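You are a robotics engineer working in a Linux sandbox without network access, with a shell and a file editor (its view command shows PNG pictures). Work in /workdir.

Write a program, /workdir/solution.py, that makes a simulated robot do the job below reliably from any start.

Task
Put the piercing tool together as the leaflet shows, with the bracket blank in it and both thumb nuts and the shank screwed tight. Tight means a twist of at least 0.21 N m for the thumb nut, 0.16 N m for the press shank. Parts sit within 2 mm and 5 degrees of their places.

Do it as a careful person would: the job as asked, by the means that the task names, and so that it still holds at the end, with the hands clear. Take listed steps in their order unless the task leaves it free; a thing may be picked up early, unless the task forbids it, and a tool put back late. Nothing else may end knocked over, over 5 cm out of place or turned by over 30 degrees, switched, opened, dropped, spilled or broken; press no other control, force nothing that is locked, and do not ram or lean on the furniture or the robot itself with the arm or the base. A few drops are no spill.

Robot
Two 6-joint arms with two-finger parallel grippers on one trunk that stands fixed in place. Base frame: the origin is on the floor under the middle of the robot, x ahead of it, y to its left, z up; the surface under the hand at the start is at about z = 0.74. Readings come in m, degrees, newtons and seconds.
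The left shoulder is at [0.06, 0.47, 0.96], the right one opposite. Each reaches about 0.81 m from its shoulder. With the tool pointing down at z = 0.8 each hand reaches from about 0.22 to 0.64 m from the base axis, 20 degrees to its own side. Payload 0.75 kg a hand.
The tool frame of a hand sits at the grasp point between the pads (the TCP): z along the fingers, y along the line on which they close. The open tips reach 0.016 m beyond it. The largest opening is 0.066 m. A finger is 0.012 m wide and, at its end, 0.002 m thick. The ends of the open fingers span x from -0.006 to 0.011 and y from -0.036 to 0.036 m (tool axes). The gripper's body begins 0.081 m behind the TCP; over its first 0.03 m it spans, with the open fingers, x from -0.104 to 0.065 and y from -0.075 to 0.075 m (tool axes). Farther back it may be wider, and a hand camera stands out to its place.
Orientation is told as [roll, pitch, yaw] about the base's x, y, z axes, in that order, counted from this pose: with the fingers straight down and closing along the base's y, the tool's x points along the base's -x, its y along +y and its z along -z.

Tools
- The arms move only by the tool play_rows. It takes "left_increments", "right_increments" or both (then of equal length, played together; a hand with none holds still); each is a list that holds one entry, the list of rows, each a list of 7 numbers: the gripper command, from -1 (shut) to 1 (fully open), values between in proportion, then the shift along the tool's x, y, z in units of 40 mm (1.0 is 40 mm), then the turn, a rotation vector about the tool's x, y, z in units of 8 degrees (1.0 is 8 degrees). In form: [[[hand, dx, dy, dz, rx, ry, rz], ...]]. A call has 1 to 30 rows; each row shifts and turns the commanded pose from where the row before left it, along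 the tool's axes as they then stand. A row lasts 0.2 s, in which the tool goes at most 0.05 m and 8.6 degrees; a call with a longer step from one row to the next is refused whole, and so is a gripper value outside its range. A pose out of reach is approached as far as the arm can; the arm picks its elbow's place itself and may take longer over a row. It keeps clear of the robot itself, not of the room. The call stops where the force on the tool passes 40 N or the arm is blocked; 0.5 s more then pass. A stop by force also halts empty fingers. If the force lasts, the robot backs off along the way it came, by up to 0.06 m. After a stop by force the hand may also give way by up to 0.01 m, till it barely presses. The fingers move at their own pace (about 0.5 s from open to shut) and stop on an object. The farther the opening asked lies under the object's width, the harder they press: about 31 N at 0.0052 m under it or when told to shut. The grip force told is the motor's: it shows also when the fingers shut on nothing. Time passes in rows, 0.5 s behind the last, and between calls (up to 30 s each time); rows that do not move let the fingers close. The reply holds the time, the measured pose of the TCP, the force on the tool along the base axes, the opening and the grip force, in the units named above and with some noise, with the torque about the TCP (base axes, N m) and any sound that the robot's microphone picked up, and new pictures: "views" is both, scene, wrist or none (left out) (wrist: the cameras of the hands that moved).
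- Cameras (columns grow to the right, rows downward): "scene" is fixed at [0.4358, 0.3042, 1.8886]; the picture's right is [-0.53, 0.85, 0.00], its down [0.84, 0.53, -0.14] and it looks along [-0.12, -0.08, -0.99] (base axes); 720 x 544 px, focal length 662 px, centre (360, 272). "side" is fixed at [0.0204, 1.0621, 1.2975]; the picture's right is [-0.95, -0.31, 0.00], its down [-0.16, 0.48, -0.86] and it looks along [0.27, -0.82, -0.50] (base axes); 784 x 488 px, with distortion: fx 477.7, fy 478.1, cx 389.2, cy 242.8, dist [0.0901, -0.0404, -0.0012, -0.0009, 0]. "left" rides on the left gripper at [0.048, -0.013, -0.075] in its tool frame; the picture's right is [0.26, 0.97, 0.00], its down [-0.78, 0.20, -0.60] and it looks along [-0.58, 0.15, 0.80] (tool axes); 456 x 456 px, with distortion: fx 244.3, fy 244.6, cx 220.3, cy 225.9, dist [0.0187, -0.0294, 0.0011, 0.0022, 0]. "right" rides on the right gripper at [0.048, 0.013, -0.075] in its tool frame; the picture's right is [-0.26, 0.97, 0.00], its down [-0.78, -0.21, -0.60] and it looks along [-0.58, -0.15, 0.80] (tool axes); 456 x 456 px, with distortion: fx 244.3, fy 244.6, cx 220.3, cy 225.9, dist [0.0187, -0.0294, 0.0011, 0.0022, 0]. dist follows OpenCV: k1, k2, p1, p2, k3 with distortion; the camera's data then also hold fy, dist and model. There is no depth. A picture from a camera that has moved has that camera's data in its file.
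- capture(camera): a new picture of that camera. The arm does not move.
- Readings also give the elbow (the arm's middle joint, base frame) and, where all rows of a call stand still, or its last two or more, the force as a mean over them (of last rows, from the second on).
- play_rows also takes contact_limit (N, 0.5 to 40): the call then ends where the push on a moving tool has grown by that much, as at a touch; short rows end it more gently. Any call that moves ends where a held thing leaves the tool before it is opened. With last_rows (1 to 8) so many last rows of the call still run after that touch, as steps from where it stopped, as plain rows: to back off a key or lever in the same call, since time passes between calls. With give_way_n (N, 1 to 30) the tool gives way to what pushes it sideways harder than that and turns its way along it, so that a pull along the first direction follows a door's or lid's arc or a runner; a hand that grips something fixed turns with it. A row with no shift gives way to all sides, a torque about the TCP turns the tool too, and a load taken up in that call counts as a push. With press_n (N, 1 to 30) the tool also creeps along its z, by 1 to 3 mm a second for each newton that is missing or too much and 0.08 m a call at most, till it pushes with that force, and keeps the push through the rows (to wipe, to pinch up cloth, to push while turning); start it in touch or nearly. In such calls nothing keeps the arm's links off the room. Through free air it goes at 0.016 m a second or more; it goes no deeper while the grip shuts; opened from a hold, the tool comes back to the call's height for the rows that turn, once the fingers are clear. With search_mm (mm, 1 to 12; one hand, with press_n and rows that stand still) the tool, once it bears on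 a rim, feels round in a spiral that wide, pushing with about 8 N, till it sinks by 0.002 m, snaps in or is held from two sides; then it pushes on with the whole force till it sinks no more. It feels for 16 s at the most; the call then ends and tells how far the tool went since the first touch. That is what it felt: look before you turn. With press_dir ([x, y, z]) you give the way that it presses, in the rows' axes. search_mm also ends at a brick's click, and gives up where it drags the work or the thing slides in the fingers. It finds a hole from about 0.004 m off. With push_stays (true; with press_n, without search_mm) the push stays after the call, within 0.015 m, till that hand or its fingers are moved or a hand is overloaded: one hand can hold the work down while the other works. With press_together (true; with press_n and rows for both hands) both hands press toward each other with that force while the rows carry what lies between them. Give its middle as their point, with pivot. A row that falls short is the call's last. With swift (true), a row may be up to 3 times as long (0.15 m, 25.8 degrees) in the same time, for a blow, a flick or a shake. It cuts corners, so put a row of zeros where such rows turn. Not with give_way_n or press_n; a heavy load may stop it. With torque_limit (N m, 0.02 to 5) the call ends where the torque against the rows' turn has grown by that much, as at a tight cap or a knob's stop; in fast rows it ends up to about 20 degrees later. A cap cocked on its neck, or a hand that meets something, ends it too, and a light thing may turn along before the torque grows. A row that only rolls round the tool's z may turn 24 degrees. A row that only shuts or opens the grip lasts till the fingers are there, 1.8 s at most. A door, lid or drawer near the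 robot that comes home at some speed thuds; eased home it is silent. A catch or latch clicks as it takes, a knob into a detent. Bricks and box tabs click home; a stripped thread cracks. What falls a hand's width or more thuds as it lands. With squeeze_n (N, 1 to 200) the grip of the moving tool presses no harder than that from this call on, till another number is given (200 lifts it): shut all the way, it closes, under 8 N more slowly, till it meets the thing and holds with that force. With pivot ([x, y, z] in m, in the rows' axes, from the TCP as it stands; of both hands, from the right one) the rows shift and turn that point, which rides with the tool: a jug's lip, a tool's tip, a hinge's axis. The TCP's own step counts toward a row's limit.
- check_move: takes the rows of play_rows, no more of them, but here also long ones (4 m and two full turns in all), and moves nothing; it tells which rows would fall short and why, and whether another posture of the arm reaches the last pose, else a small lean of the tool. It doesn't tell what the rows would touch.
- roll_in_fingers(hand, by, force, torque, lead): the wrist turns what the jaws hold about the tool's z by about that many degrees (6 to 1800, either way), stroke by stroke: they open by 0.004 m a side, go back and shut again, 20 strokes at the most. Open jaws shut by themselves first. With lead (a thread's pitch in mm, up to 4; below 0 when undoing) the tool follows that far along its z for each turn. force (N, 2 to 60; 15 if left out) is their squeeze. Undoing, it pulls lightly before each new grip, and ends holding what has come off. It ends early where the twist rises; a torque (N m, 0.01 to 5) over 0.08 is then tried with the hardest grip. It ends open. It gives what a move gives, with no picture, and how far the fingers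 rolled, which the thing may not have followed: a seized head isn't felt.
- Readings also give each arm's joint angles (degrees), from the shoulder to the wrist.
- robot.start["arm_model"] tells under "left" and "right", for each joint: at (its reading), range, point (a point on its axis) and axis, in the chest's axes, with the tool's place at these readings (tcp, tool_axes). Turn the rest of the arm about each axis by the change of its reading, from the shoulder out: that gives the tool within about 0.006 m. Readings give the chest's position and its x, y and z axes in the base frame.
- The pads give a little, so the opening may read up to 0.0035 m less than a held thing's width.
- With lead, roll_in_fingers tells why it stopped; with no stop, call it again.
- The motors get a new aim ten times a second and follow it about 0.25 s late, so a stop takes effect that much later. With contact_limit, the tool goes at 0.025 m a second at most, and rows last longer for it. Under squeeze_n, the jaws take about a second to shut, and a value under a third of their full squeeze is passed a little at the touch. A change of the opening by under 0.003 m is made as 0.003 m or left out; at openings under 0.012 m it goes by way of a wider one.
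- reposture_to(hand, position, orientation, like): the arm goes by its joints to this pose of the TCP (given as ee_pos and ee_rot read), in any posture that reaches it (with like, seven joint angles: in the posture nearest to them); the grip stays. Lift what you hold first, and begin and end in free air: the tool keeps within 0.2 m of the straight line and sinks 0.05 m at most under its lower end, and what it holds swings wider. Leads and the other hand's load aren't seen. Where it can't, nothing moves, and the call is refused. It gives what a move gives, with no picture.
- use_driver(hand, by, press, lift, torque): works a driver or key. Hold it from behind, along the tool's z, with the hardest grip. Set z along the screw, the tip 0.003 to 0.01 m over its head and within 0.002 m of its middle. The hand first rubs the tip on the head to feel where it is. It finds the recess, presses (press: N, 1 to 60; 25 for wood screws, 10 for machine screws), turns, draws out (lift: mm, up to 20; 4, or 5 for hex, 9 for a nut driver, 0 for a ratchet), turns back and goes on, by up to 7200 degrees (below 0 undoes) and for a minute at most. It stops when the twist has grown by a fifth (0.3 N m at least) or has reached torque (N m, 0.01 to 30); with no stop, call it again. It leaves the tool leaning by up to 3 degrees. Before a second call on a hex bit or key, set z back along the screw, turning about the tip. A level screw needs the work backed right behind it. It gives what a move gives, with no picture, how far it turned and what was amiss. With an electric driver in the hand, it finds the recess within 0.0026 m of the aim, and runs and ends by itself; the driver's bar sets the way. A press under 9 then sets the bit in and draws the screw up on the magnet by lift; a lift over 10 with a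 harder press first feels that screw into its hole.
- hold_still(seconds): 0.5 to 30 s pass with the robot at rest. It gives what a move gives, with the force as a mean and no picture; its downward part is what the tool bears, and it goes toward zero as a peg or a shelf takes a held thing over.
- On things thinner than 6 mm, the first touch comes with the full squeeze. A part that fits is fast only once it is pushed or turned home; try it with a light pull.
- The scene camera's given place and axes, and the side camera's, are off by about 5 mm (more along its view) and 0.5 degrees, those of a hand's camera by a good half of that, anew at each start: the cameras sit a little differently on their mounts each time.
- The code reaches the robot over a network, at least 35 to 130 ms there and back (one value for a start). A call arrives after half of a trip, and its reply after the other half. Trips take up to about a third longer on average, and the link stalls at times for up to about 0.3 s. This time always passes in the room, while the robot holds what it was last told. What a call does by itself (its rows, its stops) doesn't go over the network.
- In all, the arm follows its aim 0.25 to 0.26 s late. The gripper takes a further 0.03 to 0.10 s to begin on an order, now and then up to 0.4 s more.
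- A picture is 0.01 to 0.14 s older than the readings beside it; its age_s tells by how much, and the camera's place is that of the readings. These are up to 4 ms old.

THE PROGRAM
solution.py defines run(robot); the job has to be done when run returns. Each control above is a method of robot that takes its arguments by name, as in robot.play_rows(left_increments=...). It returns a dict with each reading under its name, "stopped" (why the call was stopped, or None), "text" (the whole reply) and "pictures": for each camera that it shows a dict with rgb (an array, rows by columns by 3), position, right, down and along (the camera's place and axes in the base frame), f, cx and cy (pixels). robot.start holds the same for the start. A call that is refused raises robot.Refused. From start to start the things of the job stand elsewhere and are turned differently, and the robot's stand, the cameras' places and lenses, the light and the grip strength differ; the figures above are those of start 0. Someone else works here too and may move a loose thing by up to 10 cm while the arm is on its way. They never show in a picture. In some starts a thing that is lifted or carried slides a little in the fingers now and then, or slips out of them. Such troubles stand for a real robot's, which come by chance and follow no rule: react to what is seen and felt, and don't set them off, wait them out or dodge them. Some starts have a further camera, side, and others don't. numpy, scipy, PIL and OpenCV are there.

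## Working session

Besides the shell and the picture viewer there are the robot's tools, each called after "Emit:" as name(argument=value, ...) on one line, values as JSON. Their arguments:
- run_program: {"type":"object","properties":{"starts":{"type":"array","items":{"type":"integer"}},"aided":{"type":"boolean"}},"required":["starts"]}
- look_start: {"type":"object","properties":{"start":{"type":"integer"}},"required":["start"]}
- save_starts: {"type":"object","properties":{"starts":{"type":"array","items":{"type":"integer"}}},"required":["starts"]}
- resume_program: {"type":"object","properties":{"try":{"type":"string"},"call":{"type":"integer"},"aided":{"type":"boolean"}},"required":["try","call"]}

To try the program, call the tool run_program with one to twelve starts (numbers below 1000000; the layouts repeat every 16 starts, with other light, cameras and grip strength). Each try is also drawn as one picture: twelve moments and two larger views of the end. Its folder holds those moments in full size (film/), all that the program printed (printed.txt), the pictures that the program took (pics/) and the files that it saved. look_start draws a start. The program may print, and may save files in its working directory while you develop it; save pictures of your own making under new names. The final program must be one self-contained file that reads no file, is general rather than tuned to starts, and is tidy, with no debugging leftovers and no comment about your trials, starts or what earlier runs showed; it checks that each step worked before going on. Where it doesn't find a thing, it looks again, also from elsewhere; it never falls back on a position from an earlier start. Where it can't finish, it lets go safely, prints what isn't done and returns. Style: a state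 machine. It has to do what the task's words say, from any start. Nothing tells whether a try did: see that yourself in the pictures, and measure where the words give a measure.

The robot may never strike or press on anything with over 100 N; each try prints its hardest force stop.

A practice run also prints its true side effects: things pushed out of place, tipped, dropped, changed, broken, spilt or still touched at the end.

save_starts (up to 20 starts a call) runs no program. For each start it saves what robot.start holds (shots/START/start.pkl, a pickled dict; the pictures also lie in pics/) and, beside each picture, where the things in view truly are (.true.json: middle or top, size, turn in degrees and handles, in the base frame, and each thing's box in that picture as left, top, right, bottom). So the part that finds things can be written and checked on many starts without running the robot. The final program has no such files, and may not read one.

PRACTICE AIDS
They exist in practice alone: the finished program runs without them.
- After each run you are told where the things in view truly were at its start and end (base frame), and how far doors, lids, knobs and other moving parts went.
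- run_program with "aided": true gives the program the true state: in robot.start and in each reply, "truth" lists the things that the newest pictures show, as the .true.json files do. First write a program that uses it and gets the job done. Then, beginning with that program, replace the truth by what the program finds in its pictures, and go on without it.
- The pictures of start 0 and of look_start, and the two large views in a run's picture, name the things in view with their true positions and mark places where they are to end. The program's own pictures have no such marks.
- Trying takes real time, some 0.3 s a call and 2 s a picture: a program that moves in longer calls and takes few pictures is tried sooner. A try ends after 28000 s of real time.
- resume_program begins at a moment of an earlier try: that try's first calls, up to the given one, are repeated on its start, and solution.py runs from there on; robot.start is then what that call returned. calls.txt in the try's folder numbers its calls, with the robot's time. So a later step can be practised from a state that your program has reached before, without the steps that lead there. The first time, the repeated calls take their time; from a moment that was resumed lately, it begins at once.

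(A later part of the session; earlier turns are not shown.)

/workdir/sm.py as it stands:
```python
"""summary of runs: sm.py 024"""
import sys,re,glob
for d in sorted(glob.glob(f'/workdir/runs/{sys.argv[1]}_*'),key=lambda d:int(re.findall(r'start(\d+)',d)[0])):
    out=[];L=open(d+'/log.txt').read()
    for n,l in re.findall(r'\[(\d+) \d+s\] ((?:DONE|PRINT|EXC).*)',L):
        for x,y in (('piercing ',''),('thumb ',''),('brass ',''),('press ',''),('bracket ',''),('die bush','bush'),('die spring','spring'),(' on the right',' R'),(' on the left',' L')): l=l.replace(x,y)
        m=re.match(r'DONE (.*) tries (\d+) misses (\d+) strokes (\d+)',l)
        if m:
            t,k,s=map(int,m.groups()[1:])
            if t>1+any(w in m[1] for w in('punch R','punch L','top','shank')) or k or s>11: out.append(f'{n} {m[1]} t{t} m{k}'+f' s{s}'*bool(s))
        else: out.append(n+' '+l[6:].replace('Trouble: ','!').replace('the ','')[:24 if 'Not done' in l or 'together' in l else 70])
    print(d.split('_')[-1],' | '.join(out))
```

```bash
cd /workdir && ls && wc -l src/*.py && python sm.py 024 | cut -c1-220 | head -120
```

```text
__pycache__
base.pkl
blank.pkl
block.pkl
build.py
cal.py
cal_base.py
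cal_finger.py
cal_more.py
cal_parts.py
cal_stack.py
core.py
crop.py
dev.py
die.pkl
ed.py
exp_survey.py
fr_an.py
hk.py
kfit.py
kin.py
lg.py
m.py
mk.py
mont.py
nut.pkl
pics
plot.py
pp.pkl
punch.pkl
runs
shank.pkl
shots
show.py
sm.py
solution.py
src
start0
t_all.py
t_c.py
t_col.py
t_ekf.py
t_err.py
t_find.py
t_grip.py
t_map.py
t_plan.py
t_why.py
t_x.py
tp.pkl
tw.py
v
xlib.py
   113 src/s10_geometry.py
   115 src/s20_shape.py
   105 src/s25_parts.py
   119 src/s27_kinds.py
    82 src/s30_picture.py
    89 src/s35_fit.py
    82 src/s40_kinematics.py
    17 src/s42_body.py
    88 src/s44_belief.py
   147 src/s45_arm.py
    85 src/s47_hand.py
   199 src/s50_table.py
    75 src/s55_clear.py
   219 src/s60_bench.py
   225 src/s65_plan.py
   178 src/s70_moves.py
   528 src/s80_job.py
  2466 total
start2 351 !stopped in row 21 (left hand): force on tool passed its limit at 41 N | 354 !stopped in row 4 (left hand): force on tool passed its limit at 46 N  | 357 !stopped in row 4 (left hand): force on tool passed its
start3 222 !bush R does not go in | 402 !bush R does not go in | 427 !bush cannot be brought to its seat as it is held | 451 !bush cannot be brought to its seat as it is held | 477 !bush cannot be brought to its seat as 
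start5 268 !bush R does not go in | 498 !bush R does not go in | 694 bush R t5 m10 | 877 spacer L t1 m1 | 951 spring R t1 m1 | 1518 nut R t2 m2 s9 | 1751 nut L t2 m0 s9 | 2022 shank t3 m0 s9 | 2023 The tool is together, 
start6 222 !bush R does not go in | 271 bush R t3 m0 | 442 !bush L does not go in | 471 !bush cannot be brought to its seat as it is held | 515 bush L t6 m0 | 556 blank t2 m0 | 1184 !stopped in row 5 (right hand): held t
start7 262 !bush R does not go in | 320 bush R t3 m1 | 508 Not done: blank, spacer 
start8 102 !bush cannot be brought to its seat as it is held | 260 !bush is not seen in fingers | 423 bush R t6 m8 | 446 !bush has turned in fingers | 495 bush L t3 m0 | 873 !punch cannot be brought to its seat as it is 
start9 231 !bush R does not go in | 331 bush R t3 m3 | 1159 nut R t1 m0 s26 | 1389 nut L t2 m0 s9 | 1697 shank t7 m0 s9 | 1698 The tool is together, wi
start10 41 !left arm fell short | 49 !left arm fell short | 57 !left arm fell short | 65 !left arm fell short | 73 !left arm fell short | 81 !left arm fell short | 89 !left arm fell short | 94 Not done: die plate, bus
start11 129 bush R t1 m1 | 173 !bush has turned in fingers | 202 !bush cannot be brought to its seat as it is held | 243 bush L t5 m0 | 397 Not done: blank, spacer 
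start12 99 !bush cannot be brought to its seat as it is held | 102 !left arm fell short | 105 !left arm fell short | 108 !left arm fell short | 111 !left arm fell short | 114 !left arm fell short | 117 !left arm fell sho
start13 230 !bush R does not go in | 259 !bush cannot be brought to its seat as it is held | 302 bush R t5 m0 | 320 !bush has turned in fingers | 352 !bush cannot be brought to its seat as it is held | 379 !bush cannot b
start14 105 die plate t1 m1 | 222 bush L t1 m3 | 377 Not done: blank, spacer 
```

```bash
cd /workdir && cat src/s80_job.py
```

```text
# ------------------------------------------------------------------ the job

PLATE_PLAY = spread_of(np.array([0.25, 0.25, 0]), np.array([0, 0, 0.2]))
SLIP = spread_of(np.array([2.5, 0.1, 3]), np.array([0.5, 7, 0.5]))
STIFF, TWIST_MARGIN = 0.15, 0.075  # N m: more than a free thread reads; the wrist's friction and the reading's noise
MOST_TRIES, MOST_MISSES, MOST_STROKES, MOST_STIFF_STROKES, MOST_EARLY_CARRIES = 14, 12, 80, 12, 10


class Job:
    """The state machine: each state is a method that returns the next state, or None at the end."""

    def __init__(self, robot):
        self.bench = Bench(robot)
        self.steps = list(STEPS)
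        self.ready = self.giving_up = False
        self.leg = self.spin = self.shift = self.angle = None
        self.early_carries = 0
        self.begin_step()

    def begin_step(self):
        self.tries = self.searches = self.strokes = self.stiff_strokes = self.pulls = 0
        self.failures, self.misses = [], []
        self.placed = None

    def advance(self, state):
        try:
            return state()
        except (Trouble, self.bench.robot.Refused) as trouble:
            print("Trouble:", trouble)
            self.tries += 1
            return self.recover if self.tries < MOST_TRIES + 4 else self.report

    # ---- looking around

    def clear_view(self):
        for hand in self.bench.hands:
            park(self.bench, hand)
        return self.bench.look_from_above()

    def look_at(self, hand, point, distance, shunned=(), slant=0.0):
        """Takes the hand's camera to a view of the point, the other hand out of the way; None if it cannot get there."""
        T = viewpoint(self.bench, hand, point, distance, shunned, slant)
        if T is None:
            return None
        for other in self.bench.hands:
            if other is not hand:
                park(self.bench, other)
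        travel(self.bench, hand, T)
        return self.bench.look(hand)

    def sweep(self, distance, sought=None):
        """Looks with the hands' cameras at the parts of the table that count as unseen, till the sought kind turns up."""
        bench, tried, close = self.bench, np.zeros(MAP_SIZE, bool), distance < 0.3
        for _ in range(14):
            unseen = bench.unseen & ~tried & (cv2.dilate(bench.top.astype(np.uint8), disc(30 * MM)) > 0)
            for kind, margin in ((BASE, 10 * MM), (LEAFLET, 15 * MM)):
                if bench.first(kind):
                    unseen &= ~footprint(bench.first(kind), margin if close else 45 * MM)
            unseen = cv2.morphologyEx(unseen.astype(np.uint8), cv2.MORPH_OPEN, disc(10 * MM))
            area = unseen * cv2.GaussianBlur(unseen.astype(np.float32), (0, 0), 30) * (2 * np.pi * (30 * CELL) ** 2)
            if area.max() < (0.0002 if close else 0.002) or (sought and any(thing.kind is sought for thing in bench.things if thing.parent is bench.room)):
                break
            point = MAP_POINTS[np.unravel_index(area.argmax(), MAP_SIZE)].astype(float)
            tried |= np.linalg.norm(MAP_POINTS - point, axis=2) < 60 * MM
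            view = self.look_at(bench.hands[0 if point[1] > 0 else 1], point, distance)
            if view:
                if bench.first(BASE):
                    view.observe(bench.first(BASE))
                bench.survey(view)

    def take_stock(self):
        """Finds the base and the leaflet, learns the errors of arms and cameras on them, then finds the parts."""
        bench = self.bench
        view = self.clear_view()
        bench.survey(view)
        if bench.first(BASE) and not view.observe(bench.first(BASE)) and self.tries == 0:
            bench.forget(bench.first(BASE))
        for kind in (LEAFLET, BASE):
            if not bench.first(kind):
                bench.unseen = WORK_AREA.copy()
                self.sweep(0.4, kind)
        base, sights = bench.first(BASE), 0
        if base is None:
            raise Trouble("the base is not in sight")
        for hand in reversed(bench.hands):
            poses = []
            for distance in (0.3, 0.26, 0.22):
                view = self.look_at(hand, base.middle, distance, poses)
                if view:
                    poses.append(hand.pose)
                    view.observe_fingers()
                    sights += bool(view.observe(base))
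                    if bench.first(LEAFLET):
                        view.observe(bench.first(LEAFLET))
        if sights < 2:
            bench.forget(base)
            raise Trouble("the base is not where it seemed to be")
        view = self.clear_view()
        view.observe(base)
        for thing in bench.loose():
            bench.forget(thing)
        bench.survey(view)
        self.sweep(0.3)
        if any(self.surplus(step.kind) < 0 for step in self.steps if step.kind not in TWINS):
            self.look_again([thing for thing in bench.loose() if self.surplus(thing.kind) > 0 and thing.kind.shape.radius < 40 * MM], 0.22)
        self.ready = True
        return self.choose

    def surplus(self, kind):
        """How many more of the kind are thought to lie on the table than are still needed."""
        return sum(thing.kind is kind for thing in self.bench.loose()) - sum(step.kind is kind for step in self.steps)

    def look_again(self, doubtful, distance, sought=None):
        """Looks from near by at the doubtful things, and at whatever was odd or hidden."""
        bench = self.bench
        odd = cv2.morphologyEx(bench.strange.astype(np.uint8), cv2.MORPH_OPEN, disc(2 * MM))
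        bench.unseen |= WORK_AREA & (cv2.dilate(odd, disc(25 * MM)) > 0)
        for thing in doubtful:
            bench.unseen |= footprint(thing, 25 * MM)
            bench.forget(thing)
        self.sweep(distance, sought)

    def search(self):
        """Looks for a missing part: first among the spare things, then among all that it may be taken for, then everywhere."""
        bench, kind = self.bench, self.steps[0].kind
        self.searches += 1
        if self.searches > 4:
            return self.give_up
        doubtful = [thing for thing in bench.loose() if not thing.examined and thing.kind.shape.radius < 2.5 * kind.shape.radius]
        spare = [thing for thing in doubtful if self.surplus(thing.kind) > 0]
        for thing in spare:
            if TWINS.get(thing.kind) is kind:
                thing.kind, thing.rest = kind, kind.rests[0]
                return self.choose
        if self.searches > 2:
            bench.unseen = WORK_AREA.copy()
        again = [thing for thing in bench.loose() if thing.kind is kind or thing in (spare if self.searches == 1 else doubtful)]
        self.look_again(again, (0.22, 0.2, 0.29, 0.24)[self.searches - 1], kind)
        return self.choose

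    # ---- getting a part

    def choose(self):
        if not self.steps:
            return self.finish
        bench, step = self.bench, self.steps[0]
        if self.tries >= MOST_TRIES:
            return self.give_up
        bench.survey(self.clear_view())
        self.leg = self.early_leg()
        if self.leg:
            self.early_carries += 1
            return self.pick
        self.tries += 1
        legs = [Planner(bench, thing, step, self.failures).first_leg() for thing in bench.loose() if thing.kind is step.kind]
        self.leg = min(filter(None, legs), key=lambda leg: leg.cost, default=None)
        return self.pick if self.leg else self.search

    def early_leg(self):
        """A carry that takes a later step's part out of a place where the growing tool would bar the way to it."""
        for thing in self.bench.loose() if self.early_carries < MOST_EARLY_CARRIES else []:
            due = next((k for k, step in enumerate(self.steps) if step.kind is thing.kind), 0)
            leg = due and Planner(self.bench, thing, self.steps[due], self.failures, self.steps[:due]).early_leg()
            if leg:
                return leg
        return None

    def pick(self):
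        bench, leg = self.bench, self.leg
        hand, thing, grip = leg.hand, leg.thing, leg.grip
        expected, kind = leg.tool, thing.kind
        hand.set_opening(WIDEST)
        travel(bench, hand, raised(expected, LOOK_RISE))
        view = bench.look(hand)
        view.observe(bench.first(BASE))
        if not bench.examine(view, thing):
            self.failures.append(expected)
            bench.forget(thing)
            bench.survey(view)
            return self.choose
        for other in bench.loose():
            if other is not thing and length(other.middle - thing.middle) < other.kind.shape.radius + 90 * MM:
                view.observe(other)
        if (thing.kind is not kind or length(between(expected, leg.tool)[3:]) > 30 * DEG
                or np.isinf(Planner(bench, thing, self.steps[0]).table_costs(hand.side, leg.tool[None], grip)[0])):
            return self.choose
        hand.set_opening(grip.to_take + 3 * MM * bool(leg.skew))
        glide(hand, raised(leg.tool, 20 * MM))
        settle(hand, raised(leg.tool, 20 * MM), 2 * MM)
        left = lower(hand, leg.tool, 10 * MM, 5)
        if left < 3 * MM and bench.look(hand).observe(thing):
            settle(hand, raised(leg.tool, -0.5 * MM), 1.2 * MM, 1.2 * MM)
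            hand.set_opening(0)
            if hand.grips(grip.width):
                self.take_into_hand()
                return self.drag if grip is kind.ends else self.lift
        self.failures.append(leg.tool)
        hand.set_opening(grip.to_take + 3 * MM * bool(leg.skew))
        glide(hand, raised(hand.pose, LOOK_RISE))
        thing.lay(bench.room, thing.rest, thing.place, 4, 5)
        return self.choose

    def take_into_hand(self):
        """The fingers have shut: they have centred the part and laid it square to themselves."""
        leg = self.leg
        hand, thing, spot = leg.hand, leg.thing, carry(leg.grasp, leg.grip.pad)
        local = thing.seen_from(hand)[0] @ leg.spin
        R = rot_exp(np.cross(local[:3, :3] @ leg.grasp[:3, 1], [0, 1, 0])) @ local[:3, :3]
        local = pose(R, carry(local, spot) * [1, 0, 1] - R @ spot)
        thing.put(hand, local, carried_spread(lever(local[:3, 3] - leg.grip.pad), spread_of(np.array([0.6, 0.3, 0.6]), np.array([1, 2, 1]))))
        hand.hold(thing)

    def watch_held(self, view):
        """Sees how the part now sits in the fingers."""
        thing = view.hand.held
        pivot = lever(thing.local[:3, 3] - self.leg.grip.pad)
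        thing.loosen(carried_spread(pivot, spread_of(0.05, 0.15)))
        return any(view.observe(thing, carried_spread(pivot, scale * SLIP)) for scale in (1, 6))

    def drag(self):
        hand, thing = self.leg.hand, self.leg.thing
        drag_nearer(self.bench, hand, shoulder_load(hand.joints, hand.payload) - 1.5)
        thing.lay(self.bench.room, thing.rest, thing.place, 4, 5)
        self.let_go(35 * MM)
        return self.choose

    def lift(self):
        hand = self.leg.hand
        for limit in (LIFTING_LIMIT, LIFTING_LIMIT - 0.6, LIFTING_LIMIT - 1.2):
            if shoulder_load(hand.joints, hand.payload) > limit:
                drag_nearer(self.bench, hand, limit - 0.2)
            start = hand.pose
            glide(hand, raised(start, 16 * MM), 5 * MM)
            if hand.pose[2, 3] - start[2, 3] > 7 * MM:
                break
            hand.bias = np.zeros(6)
            glide(hand, start)
        else:
            raise Trouble("the " + hand.held.kind.name + " does not come off the table")
        if not self.watch_held(self.bench.look(hand)):
            raise Trouble("the " + hand.held.kind.name + " is not seen in the fingers")
        return self.set_down if self.leg.stop else self.bring

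    def let_go(self, rise):
        hand = self.leg.hand
        hand.set_opening(self.leg.grip.to_let_go)
        hand.hold(None)
        hand.rest()
        glide(hand, raised(hand.pose, rise), 8 * MM)

    def set_down(self):
        bench, leg = self.bench, self.leg
        hand, thing = leg.hand, leg.thing
        planner = Planner(bench, thing, self.steps[0])
        if np.isinf(planner.stop_pose(leg, leg.stop)[0]):
            leg.stop = planner.way_out(leg)
        goal = planner.stop_pose(leg, leg.stop)[1]

        def over_table(height):
            T = goal @ leg.hold
            return raised(T, TABLE + height - carry(T @ thing.local, thing.kind.shape.corners)[:, 2].min())

        travel(bench, hand, over_table(15 * MM))
        view = bench.look(hand)
        view.observe(bench.first(BASE))
        self.watch_held(view)
        glide(hand, over_table(6 * MM))
        lower(hand, raised(goal @ leg.hold, -6 * MM), 4 * MM, thing.kind.weight + 3)
        thing.lay(bench.room, leg.stop[0], leg.stop[0].place_of(hand.pose @ inverse(leg.hold)), *((4, 5) if leg.pivoted else (1.5, 2)))
        self.let_go(35 * MM)
        return self.give_up if self.giving_up else self.choose

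    # ---- fitting it

    @property
    def seat(self):
        return self.bench.seat_of(self.steps[0])

    def tool_over_seat(self, height):
        return raised(self.seat @ self.spin, height) @ inverse(self.leg.thing.local)

    def watch_tool(self, view):
        """Sees where the base and the larger parts on it are from here; the plates have some play."""
        base = self.bench.first(BASE)
        view.observe(base)
        for thing in self.bench.things:
            if thing.parent is base and thing is not self.placed and thing.kind in (DIE_PLATE, PUNCH_PLATE, TOP_PLATE, NUT):
                thing.loosen(PLATE_PLAY * (thing.kind is not NUT))
                view.observe(thing)

    def bring(self):
        bench, hand, thing, step = self.bench, self.leg.hand, self.leg.thing, self.steps[0]
        costs = Planner(bench, thing, step).seat_costs(hand.side, inverse(thing.local)[None])[0]
        if np.isinf(costs.min()):
            raise Trouble("the " + thing.kind.name + " cannot be brought to its seat as it is held")
        self.spin, self.misses = spins(thing.kind, True)[costs.argmin()], []
        travel(bench, hand, self.tool_over_seat(step.entry + HOVER))
        return self.line_up

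    def line_up(self):
        hand, step = self.leg.hand, self.steps[0]
        if len(self.misses) >= MOST_MISSES:
            raise Trouble("the " + step.name + " does not go in")
        self.shift, sights = likeliest_hole(self.misses), 0
        for _ in range(3):
            view = self.bench.look(hand)
            self.watch_tool(view)
            sights += self.watch_held(view)
            if self.leg.pivoted:
                raise Trouble("the " + step.kind.name + " has turned in the fingers")
            goal = shifted(self.tool_over_seat(step.entry + 3 * MM), self.shift)
            near = length(miss(hand, goal)[:2]) < 2.5 * MM and length(miss(hand, goal)) < 5 * MM
            settle(hand, goal, 0.5 * MM, 2 * MM)
            if near and sights:
                break
        if not sights:
            raise Trouble("the " + step.kind.name + " is not seen in the fingers")
        return self.insert

    def insert(self):
        """Lowers the part into its guide, and sees that it went in rather than gave way in the fingers."""
        hand, thing, step = self.leg.hand, self.leg.thing, self.steps[0]
        depth, before = min(5 * MM, step.entry - step.drop), thing.local
        left = lower(hand, shifted(self.tool_over_seat(step.entry - depth), self.shift), 3 * MM, thing.kind.weight + 4)
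        self.watch_held(self.bench.look(hand))
        corners = thing.kind.shape.corners
        given = (carry(hand.pose @ thing.local, corners) - carry(hand.pose @ before, corners))[:, 2].max()
        if step.torque:
            return self.start_thread
        return self.back_off if left + max(given - 1.5 * MM, 0) >= 2 * MM or self.leg.pivoted else self.push_home

    def push_home(self):
        hand, weight, drop = self.leg.hand, self.leg.thing.kind.weight, self.steps[0].drop
        if lower(hand, self.tool_over_seat(drop + 2 * MM), 10 * MM, weight + 8) >= 2 * MM:
            return self.back_off
        left = lower(hand, self.tool_over_seat(drop or -5 * MM), 3.5 * MM, weight + 3)
        return self.release if left < (2 if drop else 7) * MM else self.back_off

    def back_off(self):
        hand, step = self.leg.hand, self.steps[0]
        landed = -miss(hand, self.tool_over_seat(step.entry))
        if abs(landed[2]) < 3 * MM:
            self.bench.note_touch(self.leg.thing, self.bench.fitted(step.host), landed[2] + 0.5 * MM)
        self.misses.append(landed)
        glide(hand, raised(hand.pose, max(0, -landed[2]) + 5 * MM), 6 * MM)
        return self.line_up

    def leave_on_seat(self, height, off=np.zeros(6)):
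        base, self.placed = self.bench.first(BASE), self.leg.thing
        spread = spread_of(np.array([0.6, 0.6, 0.15 + height / MM]), np.array([0.1, 0.1, 0.4]))
        self.placed.put(base, inverse(base.pose) @ raised(nudged(self.seat, off), height), spread)
        self.leg.hand.hold(None)

    def release(self):
        self.leave_on_seat(0)
        self.let_go(self.steps[0].entry + HOVER)
        return self.check

    # ---- screwing it down

    def tool_on_screw(self, angle):
        """The tool's pose on the part, turned clockwise about the screw's axis."""
        return raised(self.seat @ self.spin @ pose(rot_z(-angle)), 3.5 * MM) @ self.leg.grasp

    def swing_to(self, angle):
        """Turns the hand about the screw: by the wrist alone if the tool is upright, else with the whole arm."""
        hand, start, self.angle = self.leg.hand, self.angle, angle
        if tilt_of(self.leg.grasp) < 1 * DEG:
            return hand.roll(angle - start)
        angles = np.linspace(start, angle, int(abs(angle - start) / (8 * DEG)) + 2)
        path, bias = np.array([hand.reading_at(self.tool_on_screw(angle)) for angle in angles]), hand.bias
        stopped = hand.follow(path[1:] + (hand.joints - path[0]) * (hand.grip < -0.9))
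        hand.bias = bias
        return stopped

    def start_thread(self):
        """Turns the part onto its thread and tries it with a light pull, before the fingers let go of it."""
        hand, thing = self.leg.hand, self.leg.thing
        lower(hand, self.tool_over_seat(0), 3 * MM, thing.kind.weight + 3)
        landed = -miss(hand, self.tool_over_seat(self.steps[0].entry))
        self.angle = self.pulls = self.stiff_strokes = 0
        self.swing_to(min(120 * DEG, room_to_turn(self.bench, hand, self.tool_on_screw, thing)[1]))
        if comes_up(hand, 3):
            self.misses.append(landed)
            glide(hand, raised(hand.pose, max(0, -landed[2]) + 3 * MM), 6 * MM)
            return self.line_up
        self.leave_on_seat(4 * MM)
        return self.turn

    def turn(self):
        """One stroke, in bits that get short as the twist rises; it ends before slipping fingers can creep off the part."""
        hand, grip = self.leg.hand, self.leg.grip
        needed = self.steps[0].torque + TWIST_MARGIN + 0.1 * np.sin(tilt_of(hand.pose))
        start, end, peak = self.angle, room_to_turn(self.bench, hand, self.tool_on_screw, self.placed)[1], 0.0
        while self.angle < end - 1 * DEG and peak < needed and hand.grips(grip.width + 1 * MM):
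            if self.swing_to(min(end, self.angle + (8 if peak > STIFF or self.stiff_strokes else 20) * DEG)):
                break
            if hand.twist > STIFF:
                peak = max(peak, hand.twist - 0.07)
                hand.rest(3)
                peak = max(peak, hand.twist)
            if peak > STIFF:
                end = min(end, self.angle + 40 * DEG)
            elif self.angle - start > 45 * DEG:
                self.pulls = self.stiff_strokes = 0
        self.strokes += 1
        self.stiff_strokes += peak > STIFF
        self.pulls += peak >= needed
        done = self.pulls >= 2 or self.stiff_strokes >= MOST_STIFF_STROKES or self.strokes % MOST_STROKES == 0
        slipped_off = hand.opening < grip.width - 6 * MM
        if not slipped_off:
            hand.set_opening(grip.to_take)
        if done or slipped_off:
            self.leave_screw()
            return self.check if done else self.return_to_screw
        return self.regrip

    def leave_screw(self):
        glide(self.leg.hand, raised(self.leg.hand.pose, 30 * MM), 8 * MM)

    def regrip(self):
        hand, grip = self.leg.hand, self.leg.grip
        start, end = room_to_turn(self.bench, hand, self.tool_on_screw, self.placed)
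        hand.relax()
        if self.swing_to(max(start, end - 90 * DEG) if self.stiff_strokes else start):
            raise Trouble("the hand does not turn back")
        self.watch_tool(self.bench.look(hand))
        goal = self.tool_on_screw(self.angle)
        if length(miss(hand, goal)) < 9 * MM:
            settle(hand, goal, (1.2 if self.stiff_strokes else 1.8) * MM, 2.2 * MM, 8)
            hand.set_opening(0)
            if hand.grips(grip.width):
                hand.relax()
                return self.turn
            hand.set_opening(grip.to_take)
        raise Trouble("the fingers miss the " + self.placed.kind.name)

    def return_to_screw(self):
        hand, self.angle = self.leg.hand, 0
        hand.set_opening(self.leg.grip.to_take)
        travel(self.bench, hand, raised(self.tool_on_screw(0), 30 * MM))
        self.watch_tool(self.bench.look(hand))
        settle(hand, raised(self.tool_on_screw(0), 30 * MM), 1.5 * MM, 3 * MM)
        if lower(hand, self.tool_on_screw(0), 10 * MM, 5) > 4 * MM:
            raise Trouble("the fingers land on the " + self.placed.kind.name)
        return self.regrip

    # ---- checking, recovering and ending

    def check(self):
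        """Measures how the part sits; looks again from other sides before it calls that wrong."""
        bench, hand, thing, step = self.bench, self.leg.hand, self.placed, self.steps[0]
        poses, off = [], None
        for spread in (spread_of(np.array([1.2, 1.2, 2]), 2), spread_of(np.array([2, 2, 5]), 5), spread_of(np.array([4, 4, 9]), 8)):
            view = self.look_at(hand, thing.middle, 0.12 + 0.6 * thing.kind.shape.radius, poses, 45 * DEG)
            if view:
                poses.append(hand.pose)
                self.watch_tool(view)
                if view.observe(thing, spread):
                    off = between(self.seat, thing.pose)
                    if length(off[:2]) < 2 * MM and off[2] < 1.8 * MM and tilt_of(thing.pose) < 4 * DEG:
                        if step.torque and self.pulls < 2:
                            break
                        self.leave_on_seat(0, off * [1, 1, 0, 0, 0, not thing.kind.round])
                        self.steps.pop(0)
                        self.begin_step()
                        return self.choose
        self.tries += 1
        if off is not None and step.torque and length(off[:2]) < 2.5 * MM and self.tries <= MOST_TRIES:
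            self.pulls, self.stiff_strokes = min(self.pulls, 1), min(self.stiff_strokes, 1)
            return self.return_to_screw
        if off is not None:
            thing.attach(bench.room)
            thing.rest, thing.examined = thing.kind.rests[0], True
        else:
            bench.forget(thing)
        self.placed = None
        return self.choose

    def recover(self):
        """Gets the hands into free air, and a part that is still held back onto the table."""
        bench = self.bench
        for hand in bench.hands:
            hand.rest()
            thing = hand.held
            if thing and hand.opening < self.leg.grip.width - 5 * MM:
                if self.leg.stop is None and length((thing.pose - self.seat)[:2, 3]) < 8 * MM:
                    self.leave_on_seat(0)
                else:
                    bench.forget(thing)
                    hand.hold(None)
            if not hand.held and hand.grip < 0 and self.leg:
                hand.set_opening(self.leg.grip.to_let_go)
            Route(bench, hand).rise()
            if hand.held:
                self.leg.stop = Planner(bench, thing, self.steps[0]).way_out(self.leg)
                return self.set_down
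        if self.giving_up or self.tries > MOST_TRIES:
            return self.give_up
        return self.check if self.placed else self.choose if self.ready else self.take_stock

    def give_up(self):
        self.giving_up = True
        return self.recover if any(hand.held for hand in self.bench.hands) else self.finish

    def finish(self):
        for hand in self.bench.hands:
            park(self.bench, hand)
        return self.report

    def report(self):
        if self.steps:
            print("Not done:", ", ".join(step.name for step in self.steps))
        else:
            print("The piercing tool is together, with the nuts and the shank tight.")


def footprint(thing, margin):
    mask = np.zeros(MAP_SIZE, np.uint8)
    fill_hull(mask, (carry(thing.pose, thing.kind.shape.corners)[:, :2] - MAP_CORNER) / CELL)
    return cv2.dilate(mask, disc(margin)) > 0


def run(robot):
    job = Job(robot)
    state = job.take_stock
    while state:
        state = job.advance(state)
```

```bash
cd /workdir && cat src/s25_parts.py src/s27_kinds.py
```

```text
# ------------------------------------------------------------------ the things of the job (mm)

POST_X, PUNCH_X = 84.0, 41.2


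def base_shape():
    shape = Shape(3).box(-109.75, 109.75, -44.85, 44.85, 1.3, 17.5)
    for end in (1, -1):
        x = end * POST_X
        shape.cone(17.5, 6, 97.9, 6, x, rims=(False, False)).cone(97.9, 6, 101.1, 3.95, x, rims=(False, False))
        shape.cone(101.1, 3.95, 113.7, 3.95, x, rims=(False, False)).cone(113.7, 3.95, 115.7, 2.95, x, rims=(False, True))
        shape.circle(end * PUNCH_X, 0, 18, 3.8)
        shape.box(end * 109.75, end * 131.6, -11.8, 11.8, 1.3, 6.45).cone(6.45, 4.3, 8.9, 4.3, end * 122, rims=(False, True))
        shape.prism(rectangle(end * 64.9, end * 70, -14, 14, 18), rectangle(end * 66.35, end * 70, -14, 14, 24.75))
        for side in (1, -1):
            shape.prism(rectangle(end * 34, end * 58, side * 23, side * 30, 18),
                        rectangle(end * 34, end * 58, side * 24.35, side * 30, 24.75))
    return shape


def die_plate_shape():
    shape = Shape(2).box(-63.75, 63.75, -21.7, 21.7, 0, 12.2).box(-31.3, 31.3, -9, 9, 12.2, 30.2)
    shape.prism(rectangle(-31.3, 31.3, -9, 9, 30.2), rectangle(-29.35, 29.35, -9, 9, 33.15))
    for end in (1, -1):
        shape.circle(end * PUNCH_X, 0, 12.2, 8.6)
        for side in (1, -1):
            shape.prism(rectangle(end * 17, end * 28, side * 6.35, side * 9, 33.15),
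                        rectangle(end * 17, end * 28, side * 8, side * 9, 37.95))
    return shape


def blank_shape():
    def sheet(corners, thickness):
        shape.solid(np.vstack([corners, np.array(corners) - thickness]))

    shape = Shape(1.5)
    strip, tab = rectangle(-32.7, 32.7, -5.76, 5.76, 20), rectangle(3.8, 11.8, 5.76, 10.6, 20)
    sheet(strip, [0, 0, 0.8])
    sheet(tab, [0, 0, 0.8])
    sheet([(x, 10.6, z) for x in (3.8, 11.8) for z in (11, 20)], [0, 0.8, 0])
    shape.loop(strip).line(tab[2], tab[3])
    for x in (3.8, 11.8):
        shape.line((x, 5.76, 20), (x, 10.6, 20)).line((x, 10.6, 20), (x, 10.6, 11))
    for end in (1, -1):
        sheet([(end * 32.9, y, z) for y in (-5.76, 5.76) for z in (0, 20)], [end * 0.8, 0, 0])
        sheet(rectangle(end * 33, end * 44, -7.5, 7.5, 0.8), [0, 0, 0.8])
        sheet(rectangle(end * 42.5, end * 52, -16, 16, 0.8), [0, 0, 0.8])
        for side in (1, -1):
            ear = np.array([(52.7, 8), (52.7, 14.45), (50.7, 16.45), (44, 16.45), (42, 14.45), (42, 9)]) * [end, side]
            for a, b in zip(ear, ear[1:]):
                shape.line((*a, 0.8), (*b, 0.8))
            shape.line((end * 32.7, side * 5.76, 20), (end * 33.1, side * 5.76, 0.8))
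            shape.line((end * 35, side * 7.7, 0.8), (end * 40, side * 7.7, 0.8))
            shape.circle(end * 47.45, side * 11.5, 0.8, 1.83)
    return shape


def plate_shape(half_width, height, holes):
    shape = Shape(3).box(-99.8, 99.8, -half_width, half_width, 0, height)
    for x, radius in holes:
        shape.circle(x, 0, height, radius).circle(-x, 0, height, radius)
    return shape


def tube_shape(height, radius, bore):
    return Shape(1.2).cone(0, radius, height, radius).circle(0, 0, height, bore)


def punch_shape():
    shape = Shape(1, shading=0.6).cone(0, 2.2, 5, 2.2, rims=(True, False)).cone(5, 2.2, 9, 3.9, rims=(False, False))
    shape.cone(9, 3.9, 38, 3.9, rims=(False, False)).cone(38, 6.9, 47, 6.9, rims=(True, False))
    return shape.cone(47, 6.9, 48, 6.1, rims=(False, True))


def nut_shape():
    return Shape(1.2).cone(0, 7, 4.7, 7, rims=(False, False)).cone(4.7, 14.6, 14.6, 14.6).circle(0, 0, 14.6, 4.15)


def shank_shape():
    shape = Shape(1.5).cone(0, 13.2, 26, 13.2).cone(26, 10.1, 34, 10.1, rims=(False, False))
    return shape.cone(34, 13.2, 42.4, 13.2, rims=(True, False)).cone(42.4, 13.2, 44, 11.6, rims=(False, True))


def leaflet_shape():
    board = np.array([(-210, -72, 1), (210, -72, 1), (210, 45, 287), (-210, 45, 287)], float)
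    return Shape(8).loop(board).solid(np.vstack([board, board + [0, 4, 0]])).solid(
        [(x, y, z) for x in (-200, 200) for y, z in ((-66, 0), (72, 0), (10, 190))])


def finger_shape(opening):
    """Both fingers in the tool's frame."""
    shape = Shape(2)
    for side in (1, -1):
        y = opening / MM / 2
        tip = rectangle(-1.9, 8.4, side * y, side * (y + 0.1), 16.5)
        knuckle = rectangle(-20, 18, side * (y + 4.9), side * (y + 25.3), -35)
        for a, b in zip(tip, knuckle):
            shape.line(a, b)
        shape.line(tip[0], tip[1]).solid(np.vstack([tip, knuckle]))
        for x in (-10, 8.6):
            shape.line((1.9, side * (y + 1.7), -1.4), (x, side * (y + 4.9), -35))
        shape.solid(np.vstack([knuckle, rectangle(-26, 18, side * (y + 4), side * (y + 30), -70)]))
    return shape


class Rest:
    """A way of resting on the table: the thing's pose there, and the turn after which it looks the same."""

    def __init__(self, period, R=None, shift=(0, 0, 0)):
        self.period = period * DEG
        self.pose = pose(R, np.array(shift) * MM)

    def at(self, x, y, yaw):
        return pose(rot_z(yaw), (x, y, TABLE)) @ self.pose

    def place_of(self, T):
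        spot = T @ inverse(self.pose)
        return spot[0, 3], spot[1, 3], np.arctan2(spot[1, 0], spot[0, 0])


def lying(height, radius, period=360):
    return Rest(period, rot_y(90 * DEG), (-height / 2, 0, radius))


PAD_MIDDLE, PAD_HALF_WIDTH, TIPS = 3.25 * MM, 5.15 * MM, 16.5 * MM
SLIGHT_LEANS = [0] + [way * lean for lean in (3, 6, 10, 15, 20, 26, 32, 38, 44) for way in (1, -1)]
ALL_LEANS = SLIGHT_LEANS + [way * lean for lean in (50, 56, 70, 80, 90, 100, 110) for way in (1, -1)]
SIDE_ON_LEANS = [lean for lean in ALL_LEANS if not -40 < lean < 60]  # the hand's camera sees a slender part from the side


class Grip:
    """How a part is held (mm): across y of one of the frames, so deep past the middle, the fingers nowhere below lowest."""

    def __init__(self, width, middle, depth, lowest, on_axis=False, leans=SLIGHT_LEANS, frames=(np.eye(4),)):
        self.width = width * MM
        self.to_take, self.to_let_go = (width + 9) * MM, max(width + 5, 23) * MM
        self.pad = np.array([1.2 * MM if on_axis else PAD_MIDDLE, 0, TIPS - depth * MM])
        self.tools = np.array([frame @ self._tool(lean * DEG, middle * MM, lowest * MM) for frame in frames for lean in leans])

    def _tool(self, lean, middle, lowest):
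        """The tool's pose when it leans so far about the line on which the fingers close."""
        R = rot_y(lean) @ TOOL_DOWN
        T = pose(R, middle * UP - R @ self.pad)
        tips = carry(T, [(PAD_MIDDLE + side * PAD_HALF_WIDTH, 0, TIPS) for side in (1, -1)])
        return raised(T, max(0.0, lowest - tips[:, 2].min()))


def frames_at(xs, yaws=(0,), rest=Rest(0)):
    """Frames for a grip: so far along x and so turned on the table, with the part at that rest."""
    return [inverse(rest.pose) @ pose(rot_z(yaw * DEG), (x * MM, 0, 0)) for x in xs for yaw in yaws]


class Kind:
    """A kind of thing; least_share of its outline has to be seen, and its shape is right to within rough (mm).

    It is fitted in its grip, may be fetched from an awkward place in its other grip, and drawn nearer by its ends.
    """

    def __init__(self, name, shape, colour, rests, grip=None, other_grip=None, ends=None, weight=0.0, least_share=0.5, rough=0.15):
        self.name, self.shape, self.colour, self.rests = name, shape, colour, rests
        self.grip, self.grips, self.ends = grip, [grip, other_grip] if other_grip else [grip], ends
        self.weight, self.least_share = weight, least_share
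        self.roughness = spread_of(rough, min(2.0, 0.5 * rough * MM / shape.radius / DEG))
        self.period = rests[0].period
        self.round = self.period == 0


LEAFLET = Kind("leaflet", leaflet_shape(), "steel", [Rest(360)], rough=5)
BASE = Kind("base", base_shape(), "steel", [Rest(180)], rough=0.2)
BLOCK = Kind("wooden block", Shape(2).box(-45, 45, -20, 20, 0, 28).circle(24, 0, 28, 4.25).circle(-24, 0, 28, 4.25),
             "orange", [Rest(180)], least_share=0.4, rough=0.6)
DIE_PLATE = Kind("die plate", die_plate_shape(), "steel", [Rest(180)], Grip(18, 22, 7, 14.5),
                 ends=Grip(43.6, 6.5, 4, 2, frames=frames_at((-52, 52))), weight=7, rough=0.25)
BUSH = Kind("die bush", tube_shape(14, 8, 2.5), "steel", [Rest(0), lying(14, 8, 180)], Grip(16, 10, 3, 7, leans=ALL_LEANS))
BLANK = Kind("bracket blank", blank_shape(), "steel", [Rest(360)], Grip(11.5, 19.6, 3.6, 16, frames=frames_at((-5,), (0, 180))), rough=0.2)
SPACER = Kind("brass spacer", tube_shape(20, 11, 6.5), "brass", [Rest(0), lying(20, 11, 180)], Grip(22, 15, 4, 10, leans=ALL_LEANS))
SPRING = Kind("die spring", tube_shape(38, 11.5, 6.5), "red", [Rest(0), lying(38, 11.5, 180)],
              Grip(23, 28, 7, 18, leans=ALL_LEANS), least_share=0.45, rough=0.3)
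PUNCH_PLATE = Kind("punch plate", plate_shape(19.85, 9.85, [(POST_X, 6.75), (PUNCH_X, 4.45)]), "steel", [Rest(180)],
                   Grip(40, 5.5, 4, 1.5), ends=Grip(40, 5.5, 4, 1.5, frames=frames_at((-88, -45, 45, 88))), weight=6.2, rough=0.25)
PUNCH_LYING, SHANK_LYING = Rest(360, rot_y(84 * DEG), (-24, 0, 3)), lying(44, 13.2)
PUNCH = Kind("piercing punch", punch_shape(), "steel", [Rest(0), PUNCH_LYING], Grip(14, 43, 3, 37, leans=SIDE_ON_LEANS),
             Grip(48, 4.5, 4, 0.6, frames=frames_at((0,), (-90, 90), PUNCH_LYING)), least_share=0.33, rough=0.3)
TOP_PLATE = Kind("top plate", plate_shape(19.75, 15, [(POST_X, 6.65)]).cone(15, 4, 25, 4, rims=(False, True)), "steel", [Rest(180)],
                 Grip(40, 8, 6, 2), Grip(8, 20.5, 4, 16, leans=(-44, -32, -15, 15, 32, 44), frames=frames_at((0,), range(0, 180, 30))),
                 weight=3.5, rough=0.25)
NUT = Kind("thumb nut", nut_shape(), "brass", [Rest(0)], Grip(29.4, 9.5, 6, 3.5, on_axis=True), least_share=0.45)
SHANK = Kind("press shank", shank_shape(), "steel", [Rest(0), SHANK_LYING], Grip(26, 20, 8, 8, on_axis=True, leans=ALL_LEANS),
             Grip(44, 13, 6, 2, frames=frames_at((0,), (-90, 90), SHANK_LYING)), weight=1.6)
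KINDS = [LEAFLET, BASE, BLOCK, DIE_PLATE, BUSH, BLANK, SPACER, SPRING, PUNCH_PLATE, PUNCH, TOP_PLATE, NUT, SHANK]
TWINS = {PUNCH_PLATE: TOP_PLATE, TOP_PLATE: PUNCH_PLATE}
HOST_PLACES = {host: pose(p=z * MM * UP) for host, z in ((BASE, 0), (DIE_PLATE, 18), (PUNCH_PLATE, 76.4), (TOP_PLATE, 86))}


class Step:
    """A part's seat on a host that is there already (mm).

    Its guide takes it entry over the seat; from drop over the seat it is let go, or screwed down to the torque.
    """

    def __init__(self, kind, host, x, z, entry, drop=0.0, torque=None):
        self.kind, self.host, self.torque = kind, host, torque
        self.seat = pose(p=np.array([x, 0, z]) * MM)
        self.place = HOST_PLACES[host] @ self.seat
        self.entry, self.drop = entry * MM, drop * MM
        self.name = kind.name + ("" if x == 0 else " on the right" if x > 0 else " on the left")


def pair(kind, host, x, z, **options):
    return [Step(kind, host, end * x, z, **options) for end in (1, -1)]


STEPS = [Step(DIE_PLATE, BASE, 0, 18, entry=6.75),
         *pair(BUSH, DIE_PLATE, PUNCH_X, 0, entry=12.2, drop=6.7),
         Step(BLANK, DIE_PLATE, 0, 14, entry=19.15, drop=4.2),
         *pair(SPACER, BASE, POST_X, 18, entry=97.7),
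         *pair(SPRING, BASE, POST_X, 38, entry=77.7),
         Step(PUNCH_PLATE, BASE, 0, 76.4, entry=39.3),
         *pair(PUNCH, PUNCH_PLATE, PUNCH_X, -28, entry=38, drop=2.5),
         Step(TOP_PLATE, BASE, 0, 86, entry=29.7),
         *pair(NUT, BASE, POST_X, 101, entry=14.7, drop=8, torque=0.21),
         Step(SHANK, TOP_PLATE, 0, 15, entry=10.3, drop=7, torque=0.16)]
```

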